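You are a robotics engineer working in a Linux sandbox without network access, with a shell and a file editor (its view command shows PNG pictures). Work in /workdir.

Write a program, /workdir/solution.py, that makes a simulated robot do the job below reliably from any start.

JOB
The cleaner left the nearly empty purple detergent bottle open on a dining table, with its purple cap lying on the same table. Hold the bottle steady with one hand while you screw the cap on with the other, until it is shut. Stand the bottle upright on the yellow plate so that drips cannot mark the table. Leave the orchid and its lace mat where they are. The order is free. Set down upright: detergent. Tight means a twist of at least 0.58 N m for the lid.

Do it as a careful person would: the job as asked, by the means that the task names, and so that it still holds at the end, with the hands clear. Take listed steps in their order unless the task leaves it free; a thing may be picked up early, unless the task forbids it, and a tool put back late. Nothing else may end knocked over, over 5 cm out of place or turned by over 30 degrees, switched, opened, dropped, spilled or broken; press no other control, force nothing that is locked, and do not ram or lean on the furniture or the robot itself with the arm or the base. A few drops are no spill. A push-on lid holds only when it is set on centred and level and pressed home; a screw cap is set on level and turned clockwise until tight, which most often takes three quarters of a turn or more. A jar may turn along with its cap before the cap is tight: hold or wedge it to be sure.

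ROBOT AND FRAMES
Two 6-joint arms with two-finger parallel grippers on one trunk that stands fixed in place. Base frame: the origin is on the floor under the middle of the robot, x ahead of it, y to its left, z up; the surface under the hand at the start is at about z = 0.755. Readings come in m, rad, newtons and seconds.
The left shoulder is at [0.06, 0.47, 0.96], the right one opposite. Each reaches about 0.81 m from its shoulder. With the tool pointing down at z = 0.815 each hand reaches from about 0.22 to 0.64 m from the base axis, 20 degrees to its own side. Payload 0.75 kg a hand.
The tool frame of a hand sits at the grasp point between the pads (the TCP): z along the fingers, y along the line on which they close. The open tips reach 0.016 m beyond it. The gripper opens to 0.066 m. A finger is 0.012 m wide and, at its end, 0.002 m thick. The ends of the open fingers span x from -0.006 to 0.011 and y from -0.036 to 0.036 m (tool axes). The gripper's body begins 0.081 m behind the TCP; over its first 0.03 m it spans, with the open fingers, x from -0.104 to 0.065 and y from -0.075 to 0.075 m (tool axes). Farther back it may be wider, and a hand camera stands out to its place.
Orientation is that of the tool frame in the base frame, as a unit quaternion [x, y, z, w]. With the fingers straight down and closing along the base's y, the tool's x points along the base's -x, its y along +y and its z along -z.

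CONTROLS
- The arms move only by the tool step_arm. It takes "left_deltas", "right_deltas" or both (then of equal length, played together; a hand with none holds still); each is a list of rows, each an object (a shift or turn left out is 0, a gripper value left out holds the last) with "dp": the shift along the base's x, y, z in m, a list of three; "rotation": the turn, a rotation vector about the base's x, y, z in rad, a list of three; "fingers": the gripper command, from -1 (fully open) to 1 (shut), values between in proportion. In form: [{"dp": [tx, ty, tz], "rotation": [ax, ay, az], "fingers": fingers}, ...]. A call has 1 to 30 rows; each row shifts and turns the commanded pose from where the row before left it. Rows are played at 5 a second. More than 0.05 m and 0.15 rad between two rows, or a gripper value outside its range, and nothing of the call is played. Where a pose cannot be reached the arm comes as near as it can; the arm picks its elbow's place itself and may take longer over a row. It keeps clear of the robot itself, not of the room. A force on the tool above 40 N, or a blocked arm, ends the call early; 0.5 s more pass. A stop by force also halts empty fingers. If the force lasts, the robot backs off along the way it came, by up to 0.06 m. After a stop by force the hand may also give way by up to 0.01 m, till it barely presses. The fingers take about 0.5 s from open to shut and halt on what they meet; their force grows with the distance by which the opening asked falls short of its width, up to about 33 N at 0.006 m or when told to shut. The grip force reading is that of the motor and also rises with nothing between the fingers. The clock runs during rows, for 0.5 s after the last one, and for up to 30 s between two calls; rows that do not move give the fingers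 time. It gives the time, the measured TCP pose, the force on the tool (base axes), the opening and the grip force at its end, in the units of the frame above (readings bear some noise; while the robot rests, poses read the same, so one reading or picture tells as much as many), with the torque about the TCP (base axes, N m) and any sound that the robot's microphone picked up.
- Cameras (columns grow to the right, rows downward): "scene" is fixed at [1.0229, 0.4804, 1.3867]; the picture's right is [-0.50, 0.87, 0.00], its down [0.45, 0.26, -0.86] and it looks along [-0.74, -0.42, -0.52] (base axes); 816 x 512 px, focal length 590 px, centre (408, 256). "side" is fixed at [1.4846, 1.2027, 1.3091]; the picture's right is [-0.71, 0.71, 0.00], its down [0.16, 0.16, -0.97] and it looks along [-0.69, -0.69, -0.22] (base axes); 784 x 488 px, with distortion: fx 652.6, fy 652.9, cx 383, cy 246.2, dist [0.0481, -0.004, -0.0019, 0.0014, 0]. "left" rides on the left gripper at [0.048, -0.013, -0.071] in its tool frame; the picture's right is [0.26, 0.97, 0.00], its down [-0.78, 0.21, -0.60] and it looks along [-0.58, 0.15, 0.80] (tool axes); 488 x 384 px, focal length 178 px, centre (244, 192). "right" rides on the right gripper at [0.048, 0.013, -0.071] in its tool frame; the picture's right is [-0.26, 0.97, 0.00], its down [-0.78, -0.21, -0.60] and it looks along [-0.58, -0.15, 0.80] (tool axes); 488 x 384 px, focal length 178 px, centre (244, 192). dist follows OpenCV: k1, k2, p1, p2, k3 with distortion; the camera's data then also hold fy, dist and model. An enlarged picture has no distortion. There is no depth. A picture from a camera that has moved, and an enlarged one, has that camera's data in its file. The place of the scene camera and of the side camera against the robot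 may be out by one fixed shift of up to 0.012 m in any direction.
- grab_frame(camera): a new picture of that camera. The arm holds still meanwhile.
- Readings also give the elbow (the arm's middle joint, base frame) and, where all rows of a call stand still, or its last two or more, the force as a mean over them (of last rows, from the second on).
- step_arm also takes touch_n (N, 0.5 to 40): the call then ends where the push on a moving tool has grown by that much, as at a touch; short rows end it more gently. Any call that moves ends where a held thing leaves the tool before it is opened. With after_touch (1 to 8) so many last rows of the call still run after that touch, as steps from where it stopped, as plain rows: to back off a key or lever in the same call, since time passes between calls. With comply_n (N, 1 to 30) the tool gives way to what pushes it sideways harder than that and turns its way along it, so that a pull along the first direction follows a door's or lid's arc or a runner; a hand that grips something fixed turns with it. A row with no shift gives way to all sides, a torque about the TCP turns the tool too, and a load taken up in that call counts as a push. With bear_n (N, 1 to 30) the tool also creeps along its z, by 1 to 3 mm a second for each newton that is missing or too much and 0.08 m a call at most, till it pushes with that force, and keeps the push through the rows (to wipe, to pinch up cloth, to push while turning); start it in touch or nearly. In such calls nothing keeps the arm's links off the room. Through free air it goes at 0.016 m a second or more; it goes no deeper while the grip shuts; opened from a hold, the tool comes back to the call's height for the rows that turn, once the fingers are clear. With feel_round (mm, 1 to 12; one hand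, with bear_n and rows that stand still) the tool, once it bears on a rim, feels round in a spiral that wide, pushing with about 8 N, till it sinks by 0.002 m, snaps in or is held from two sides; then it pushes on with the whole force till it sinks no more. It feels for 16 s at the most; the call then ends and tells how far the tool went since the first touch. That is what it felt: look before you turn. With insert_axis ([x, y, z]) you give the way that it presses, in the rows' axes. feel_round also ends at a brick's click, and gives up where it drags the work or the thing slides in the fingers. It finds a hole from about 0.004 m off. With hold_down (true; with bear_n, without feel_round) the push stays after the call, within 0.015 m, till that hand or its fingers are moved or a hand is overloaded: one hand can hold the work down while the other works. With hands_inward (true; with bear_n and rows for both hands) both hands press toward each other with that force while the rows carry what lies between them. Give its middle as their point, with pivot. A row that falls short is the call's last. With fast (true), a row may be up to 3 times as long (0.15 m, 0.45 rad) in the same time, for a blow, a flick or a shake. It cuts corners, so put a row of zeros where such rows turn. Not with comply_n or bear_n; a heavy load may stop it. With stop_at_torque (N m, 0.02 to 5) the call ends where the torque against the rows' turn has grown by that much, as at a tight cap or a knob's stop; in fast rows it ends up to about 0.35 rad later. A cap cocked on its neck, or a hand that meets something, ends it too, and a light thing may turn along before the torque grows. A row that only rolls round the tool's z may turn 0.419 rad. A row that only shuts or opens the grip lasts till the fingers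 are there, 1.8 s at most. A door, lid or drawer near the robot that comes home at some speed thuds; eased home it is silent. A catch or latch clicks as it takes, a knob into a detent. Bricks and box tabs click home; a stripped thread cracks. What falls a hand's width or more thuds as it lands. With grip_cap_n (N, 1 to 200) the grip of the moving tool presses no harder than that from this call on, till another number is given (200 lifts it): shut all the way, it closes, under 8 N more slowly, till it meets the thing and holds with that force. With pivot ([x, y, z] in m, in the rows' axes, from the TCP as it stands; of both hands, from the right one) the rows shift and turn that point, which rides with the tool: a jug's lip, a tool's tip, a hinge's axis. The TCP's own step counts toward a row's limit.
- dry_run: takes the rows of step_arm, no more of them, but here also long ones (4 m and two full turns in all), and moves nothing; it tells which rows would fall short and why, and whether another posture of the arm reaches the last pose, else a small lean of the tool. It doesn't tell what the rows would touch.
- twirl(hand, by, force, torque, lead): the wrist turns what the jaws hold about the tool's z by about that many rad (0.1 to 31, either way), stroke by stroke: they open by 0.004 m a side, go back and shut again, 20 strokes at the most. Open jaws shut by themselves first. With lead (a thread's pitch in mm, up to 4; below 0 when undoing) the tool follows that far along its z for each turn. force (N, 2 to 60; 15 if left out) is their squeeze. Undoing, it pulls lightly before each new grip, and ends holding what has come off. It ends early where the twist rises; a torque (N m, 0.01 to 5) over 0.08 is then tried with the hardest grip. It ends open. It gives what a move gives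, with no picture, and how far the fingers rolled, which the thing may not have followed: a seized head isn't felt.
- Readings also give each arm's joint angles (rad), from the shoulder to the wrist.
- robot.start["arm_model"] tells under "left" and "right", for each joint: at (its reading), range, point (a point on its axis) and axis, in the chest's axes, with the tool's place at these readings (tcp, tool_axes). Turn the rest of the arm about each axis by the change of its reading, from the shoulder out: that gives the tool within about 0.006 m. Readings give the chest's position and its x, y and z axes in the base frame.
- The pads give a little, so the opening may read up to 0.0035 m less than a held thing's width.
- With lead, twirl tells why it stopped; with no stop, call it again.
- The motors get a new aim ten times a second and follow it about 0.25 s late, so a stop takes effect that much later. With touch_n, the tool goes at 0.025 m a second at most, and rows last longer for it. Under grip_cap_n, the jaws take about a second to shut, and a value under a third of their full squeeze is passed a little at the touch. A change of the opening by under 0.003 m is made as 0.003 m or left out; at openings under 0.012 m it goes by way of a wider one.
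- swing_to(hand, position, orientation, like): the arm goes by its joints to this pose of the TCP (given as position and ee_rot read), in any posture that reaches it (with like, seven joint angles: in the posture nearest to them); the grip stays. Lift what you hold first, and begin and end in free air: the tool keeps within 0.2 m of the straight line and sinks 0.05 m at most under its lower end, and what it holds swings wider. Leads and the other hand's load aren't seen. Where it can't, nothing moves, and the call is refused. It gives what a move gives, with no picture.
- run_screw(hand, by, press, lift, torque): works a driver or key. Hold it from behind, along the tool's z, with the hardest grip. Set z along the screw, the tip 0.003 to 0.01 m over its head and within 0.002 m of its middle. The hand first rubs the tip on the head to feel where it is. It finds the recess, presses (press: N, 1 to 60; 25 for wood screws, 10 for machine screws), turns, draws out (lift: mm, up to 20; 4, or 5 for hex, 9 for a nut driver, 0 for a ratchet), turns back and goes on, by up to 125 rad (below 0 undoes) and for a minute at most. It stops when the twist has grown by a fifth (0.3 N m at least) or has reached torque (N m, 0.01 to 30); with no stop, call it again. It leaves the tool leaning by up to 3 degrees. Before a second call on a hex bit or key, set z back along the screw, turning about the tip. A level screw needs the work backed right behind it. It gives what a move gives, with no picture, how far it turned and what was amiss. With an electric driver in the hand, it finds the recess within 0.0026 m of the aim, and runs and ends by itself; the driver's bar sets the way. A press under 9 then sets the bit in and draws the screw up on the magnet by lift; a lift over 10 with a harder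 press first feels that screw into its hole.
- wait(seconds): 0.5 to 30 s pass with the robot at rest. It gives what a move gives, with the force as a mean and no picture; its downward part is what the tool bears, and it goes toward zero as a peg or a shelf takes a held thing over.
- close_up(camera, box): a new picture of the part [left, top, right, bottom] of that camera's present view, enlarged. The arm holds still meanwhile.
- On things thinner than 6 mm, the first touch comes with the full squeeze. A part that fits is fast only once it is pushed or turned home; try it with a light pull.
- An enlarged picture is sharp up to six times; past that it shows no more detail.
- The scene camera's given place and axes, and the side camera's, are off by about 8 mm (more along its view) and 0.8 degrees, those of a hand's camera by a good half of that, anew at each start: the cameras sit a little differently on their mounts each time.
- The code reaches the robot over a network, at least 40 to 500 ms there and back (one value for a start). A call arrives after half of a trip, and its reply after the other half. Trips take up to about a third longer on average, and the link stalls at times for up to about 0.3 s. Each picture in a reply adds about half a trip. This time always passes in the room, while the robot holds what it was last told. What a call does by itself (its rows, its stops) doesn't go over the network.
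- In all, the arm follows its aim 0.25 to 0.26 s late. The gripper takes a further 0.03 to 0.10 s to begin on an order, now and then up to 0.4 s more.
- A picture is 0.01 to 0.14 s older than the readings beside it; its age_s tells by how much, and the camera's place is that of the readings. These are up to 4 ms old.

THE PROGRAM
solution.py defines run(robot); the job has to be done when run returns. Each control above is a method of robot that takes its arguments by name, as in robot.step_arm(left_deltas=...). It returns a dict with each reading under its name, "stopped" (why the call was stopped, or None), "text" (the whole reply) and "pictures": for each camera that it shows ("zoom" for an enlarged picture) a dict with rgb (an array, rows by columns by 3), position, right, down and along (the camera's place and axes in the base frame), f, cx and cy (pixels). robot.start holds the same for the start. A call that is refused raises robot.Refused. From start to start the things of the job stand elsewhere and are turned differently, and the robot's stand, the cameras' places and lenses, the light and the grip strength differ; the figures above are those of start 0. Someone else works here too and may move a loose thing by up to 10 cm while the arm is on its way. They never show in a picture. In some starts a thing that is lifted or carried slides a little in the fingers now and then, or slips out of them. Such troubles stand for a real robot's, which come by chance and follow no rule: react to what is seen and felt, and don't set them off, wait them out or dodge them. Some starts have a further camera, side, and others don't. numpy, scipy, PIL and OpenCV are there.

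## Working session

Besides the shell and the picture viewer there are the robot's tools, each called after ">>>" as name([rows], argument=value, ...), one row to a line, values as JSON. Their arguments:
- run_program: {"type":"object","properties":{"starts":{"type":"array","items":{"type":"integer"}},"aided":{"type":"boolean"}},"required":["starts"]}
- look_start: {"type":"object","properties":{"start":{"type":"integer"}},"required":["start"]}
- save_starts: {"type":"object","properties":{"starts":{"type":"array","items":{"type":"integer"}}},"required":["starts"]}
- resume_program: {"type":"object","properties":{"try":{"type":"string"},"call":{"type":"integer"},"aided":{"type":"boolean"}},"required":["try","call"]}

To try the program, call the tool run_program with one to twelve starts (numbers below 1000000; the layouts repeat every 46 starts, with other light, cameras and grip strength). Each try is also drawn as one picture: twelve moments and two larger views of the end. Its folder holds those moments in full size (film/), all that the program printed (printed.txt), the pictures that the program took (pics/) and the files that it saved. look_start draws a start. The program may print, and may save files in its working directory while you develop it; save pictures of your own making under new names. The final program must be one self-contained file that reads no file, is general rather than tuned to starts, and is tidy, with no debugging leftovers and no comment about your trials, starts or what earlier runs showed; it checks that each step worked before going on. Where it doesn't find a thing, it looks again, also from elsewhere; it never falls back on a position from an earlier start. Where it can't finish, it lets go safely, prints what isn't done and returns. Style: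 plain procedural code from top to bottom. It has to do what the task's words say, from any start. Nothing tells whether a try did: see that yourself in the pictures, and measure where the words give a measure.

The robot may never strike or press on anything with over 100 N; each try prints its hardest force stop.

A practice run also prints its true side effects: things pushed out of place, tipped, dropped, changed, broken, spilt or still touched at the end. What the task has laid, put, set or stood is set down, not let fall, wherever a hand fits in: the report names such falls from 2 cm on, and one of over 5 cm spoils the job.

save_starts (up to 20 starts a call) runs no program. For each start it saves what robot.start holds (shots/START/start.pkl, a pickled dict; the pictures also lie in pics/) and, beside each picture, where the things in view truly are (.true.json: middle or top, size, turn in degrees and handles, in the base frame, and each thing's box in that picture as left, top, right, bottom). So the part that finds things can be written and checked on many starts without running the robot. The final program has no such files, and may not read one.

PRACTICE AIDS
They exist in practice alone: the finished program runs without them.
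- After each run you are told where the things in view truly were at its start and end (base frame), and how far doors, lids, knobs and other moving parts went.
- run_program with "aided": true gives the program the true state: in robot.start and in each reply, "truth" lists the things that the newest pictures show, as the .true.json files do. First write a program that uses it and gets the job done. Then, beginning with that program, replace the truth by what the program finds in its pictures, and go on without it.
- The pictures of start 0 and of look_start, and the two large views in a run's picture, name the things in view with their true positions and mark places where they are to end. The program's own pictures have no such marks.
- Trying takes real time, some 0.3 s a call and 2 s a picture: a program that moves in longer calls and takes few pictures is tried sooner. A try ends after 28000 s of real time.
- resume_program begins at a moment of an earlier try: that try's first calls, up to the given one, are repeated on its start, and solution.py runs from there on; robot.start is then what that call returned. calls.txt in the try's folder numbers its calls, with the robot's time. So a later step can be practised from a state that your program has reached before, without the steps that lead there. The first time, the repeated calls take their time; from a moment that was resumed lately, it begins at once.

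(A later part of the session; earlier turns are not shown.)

View /tmp/ends.png

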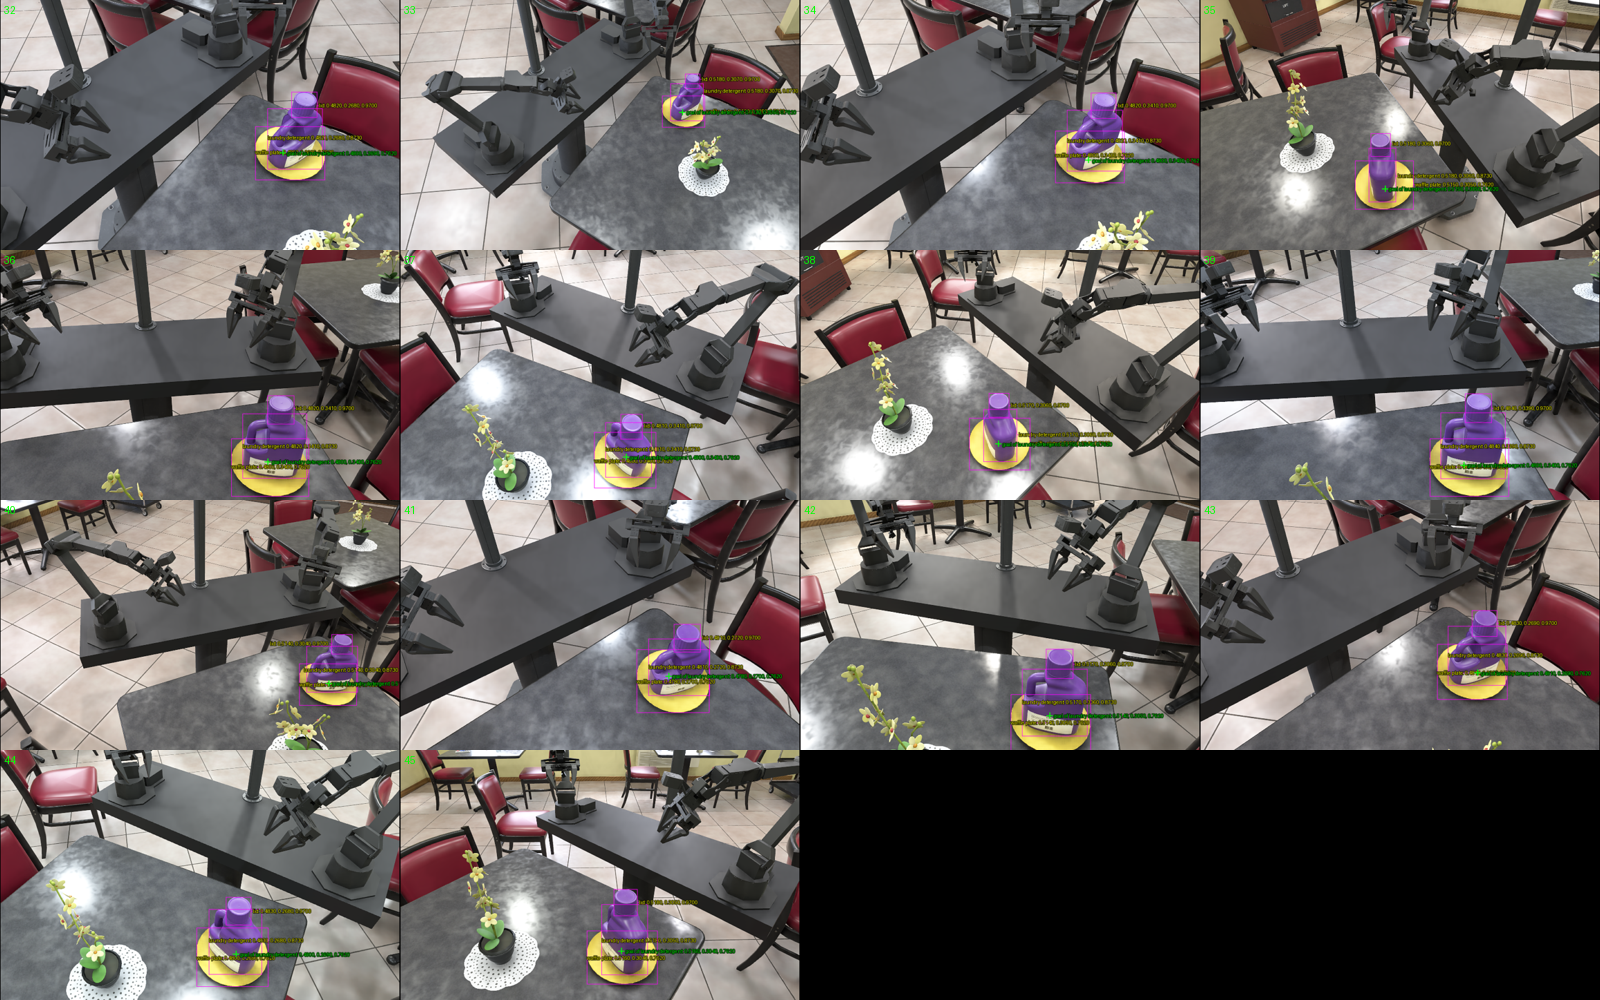

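View /workdir/runs/027_start42/film.png

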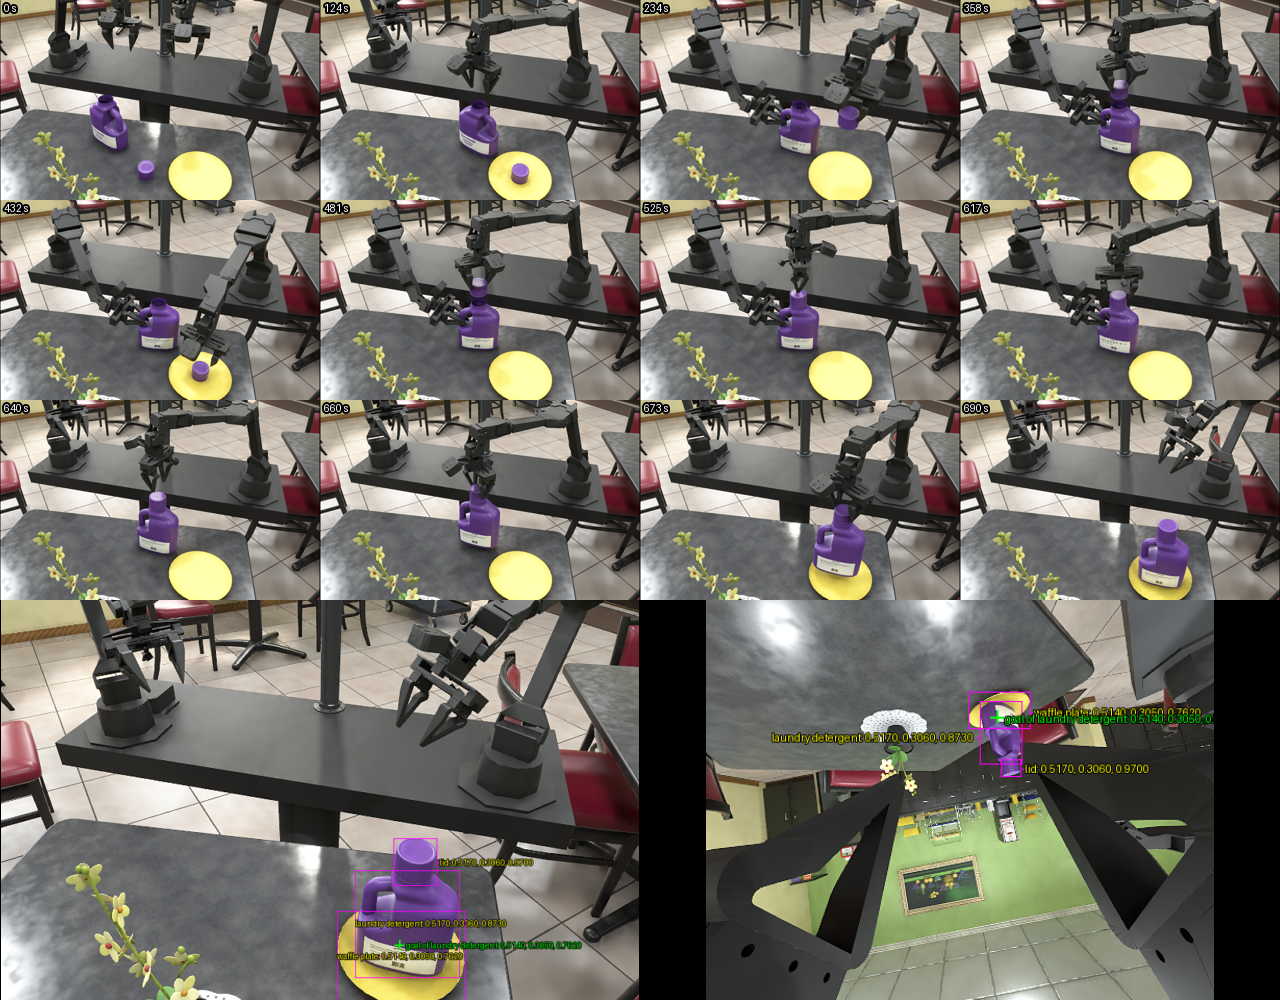

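View /workdir/runs/027_start33/film.png

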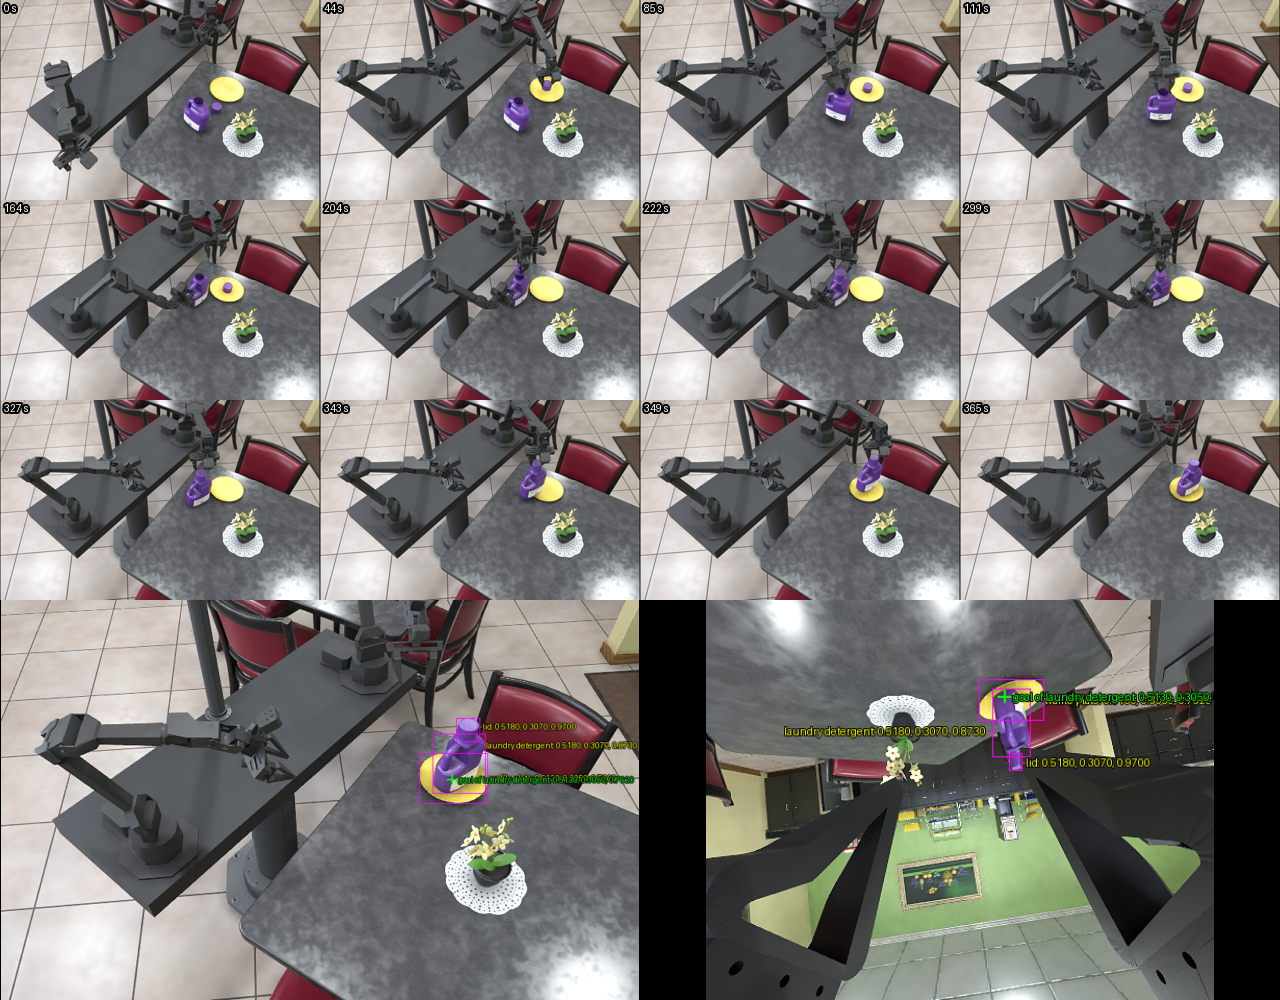

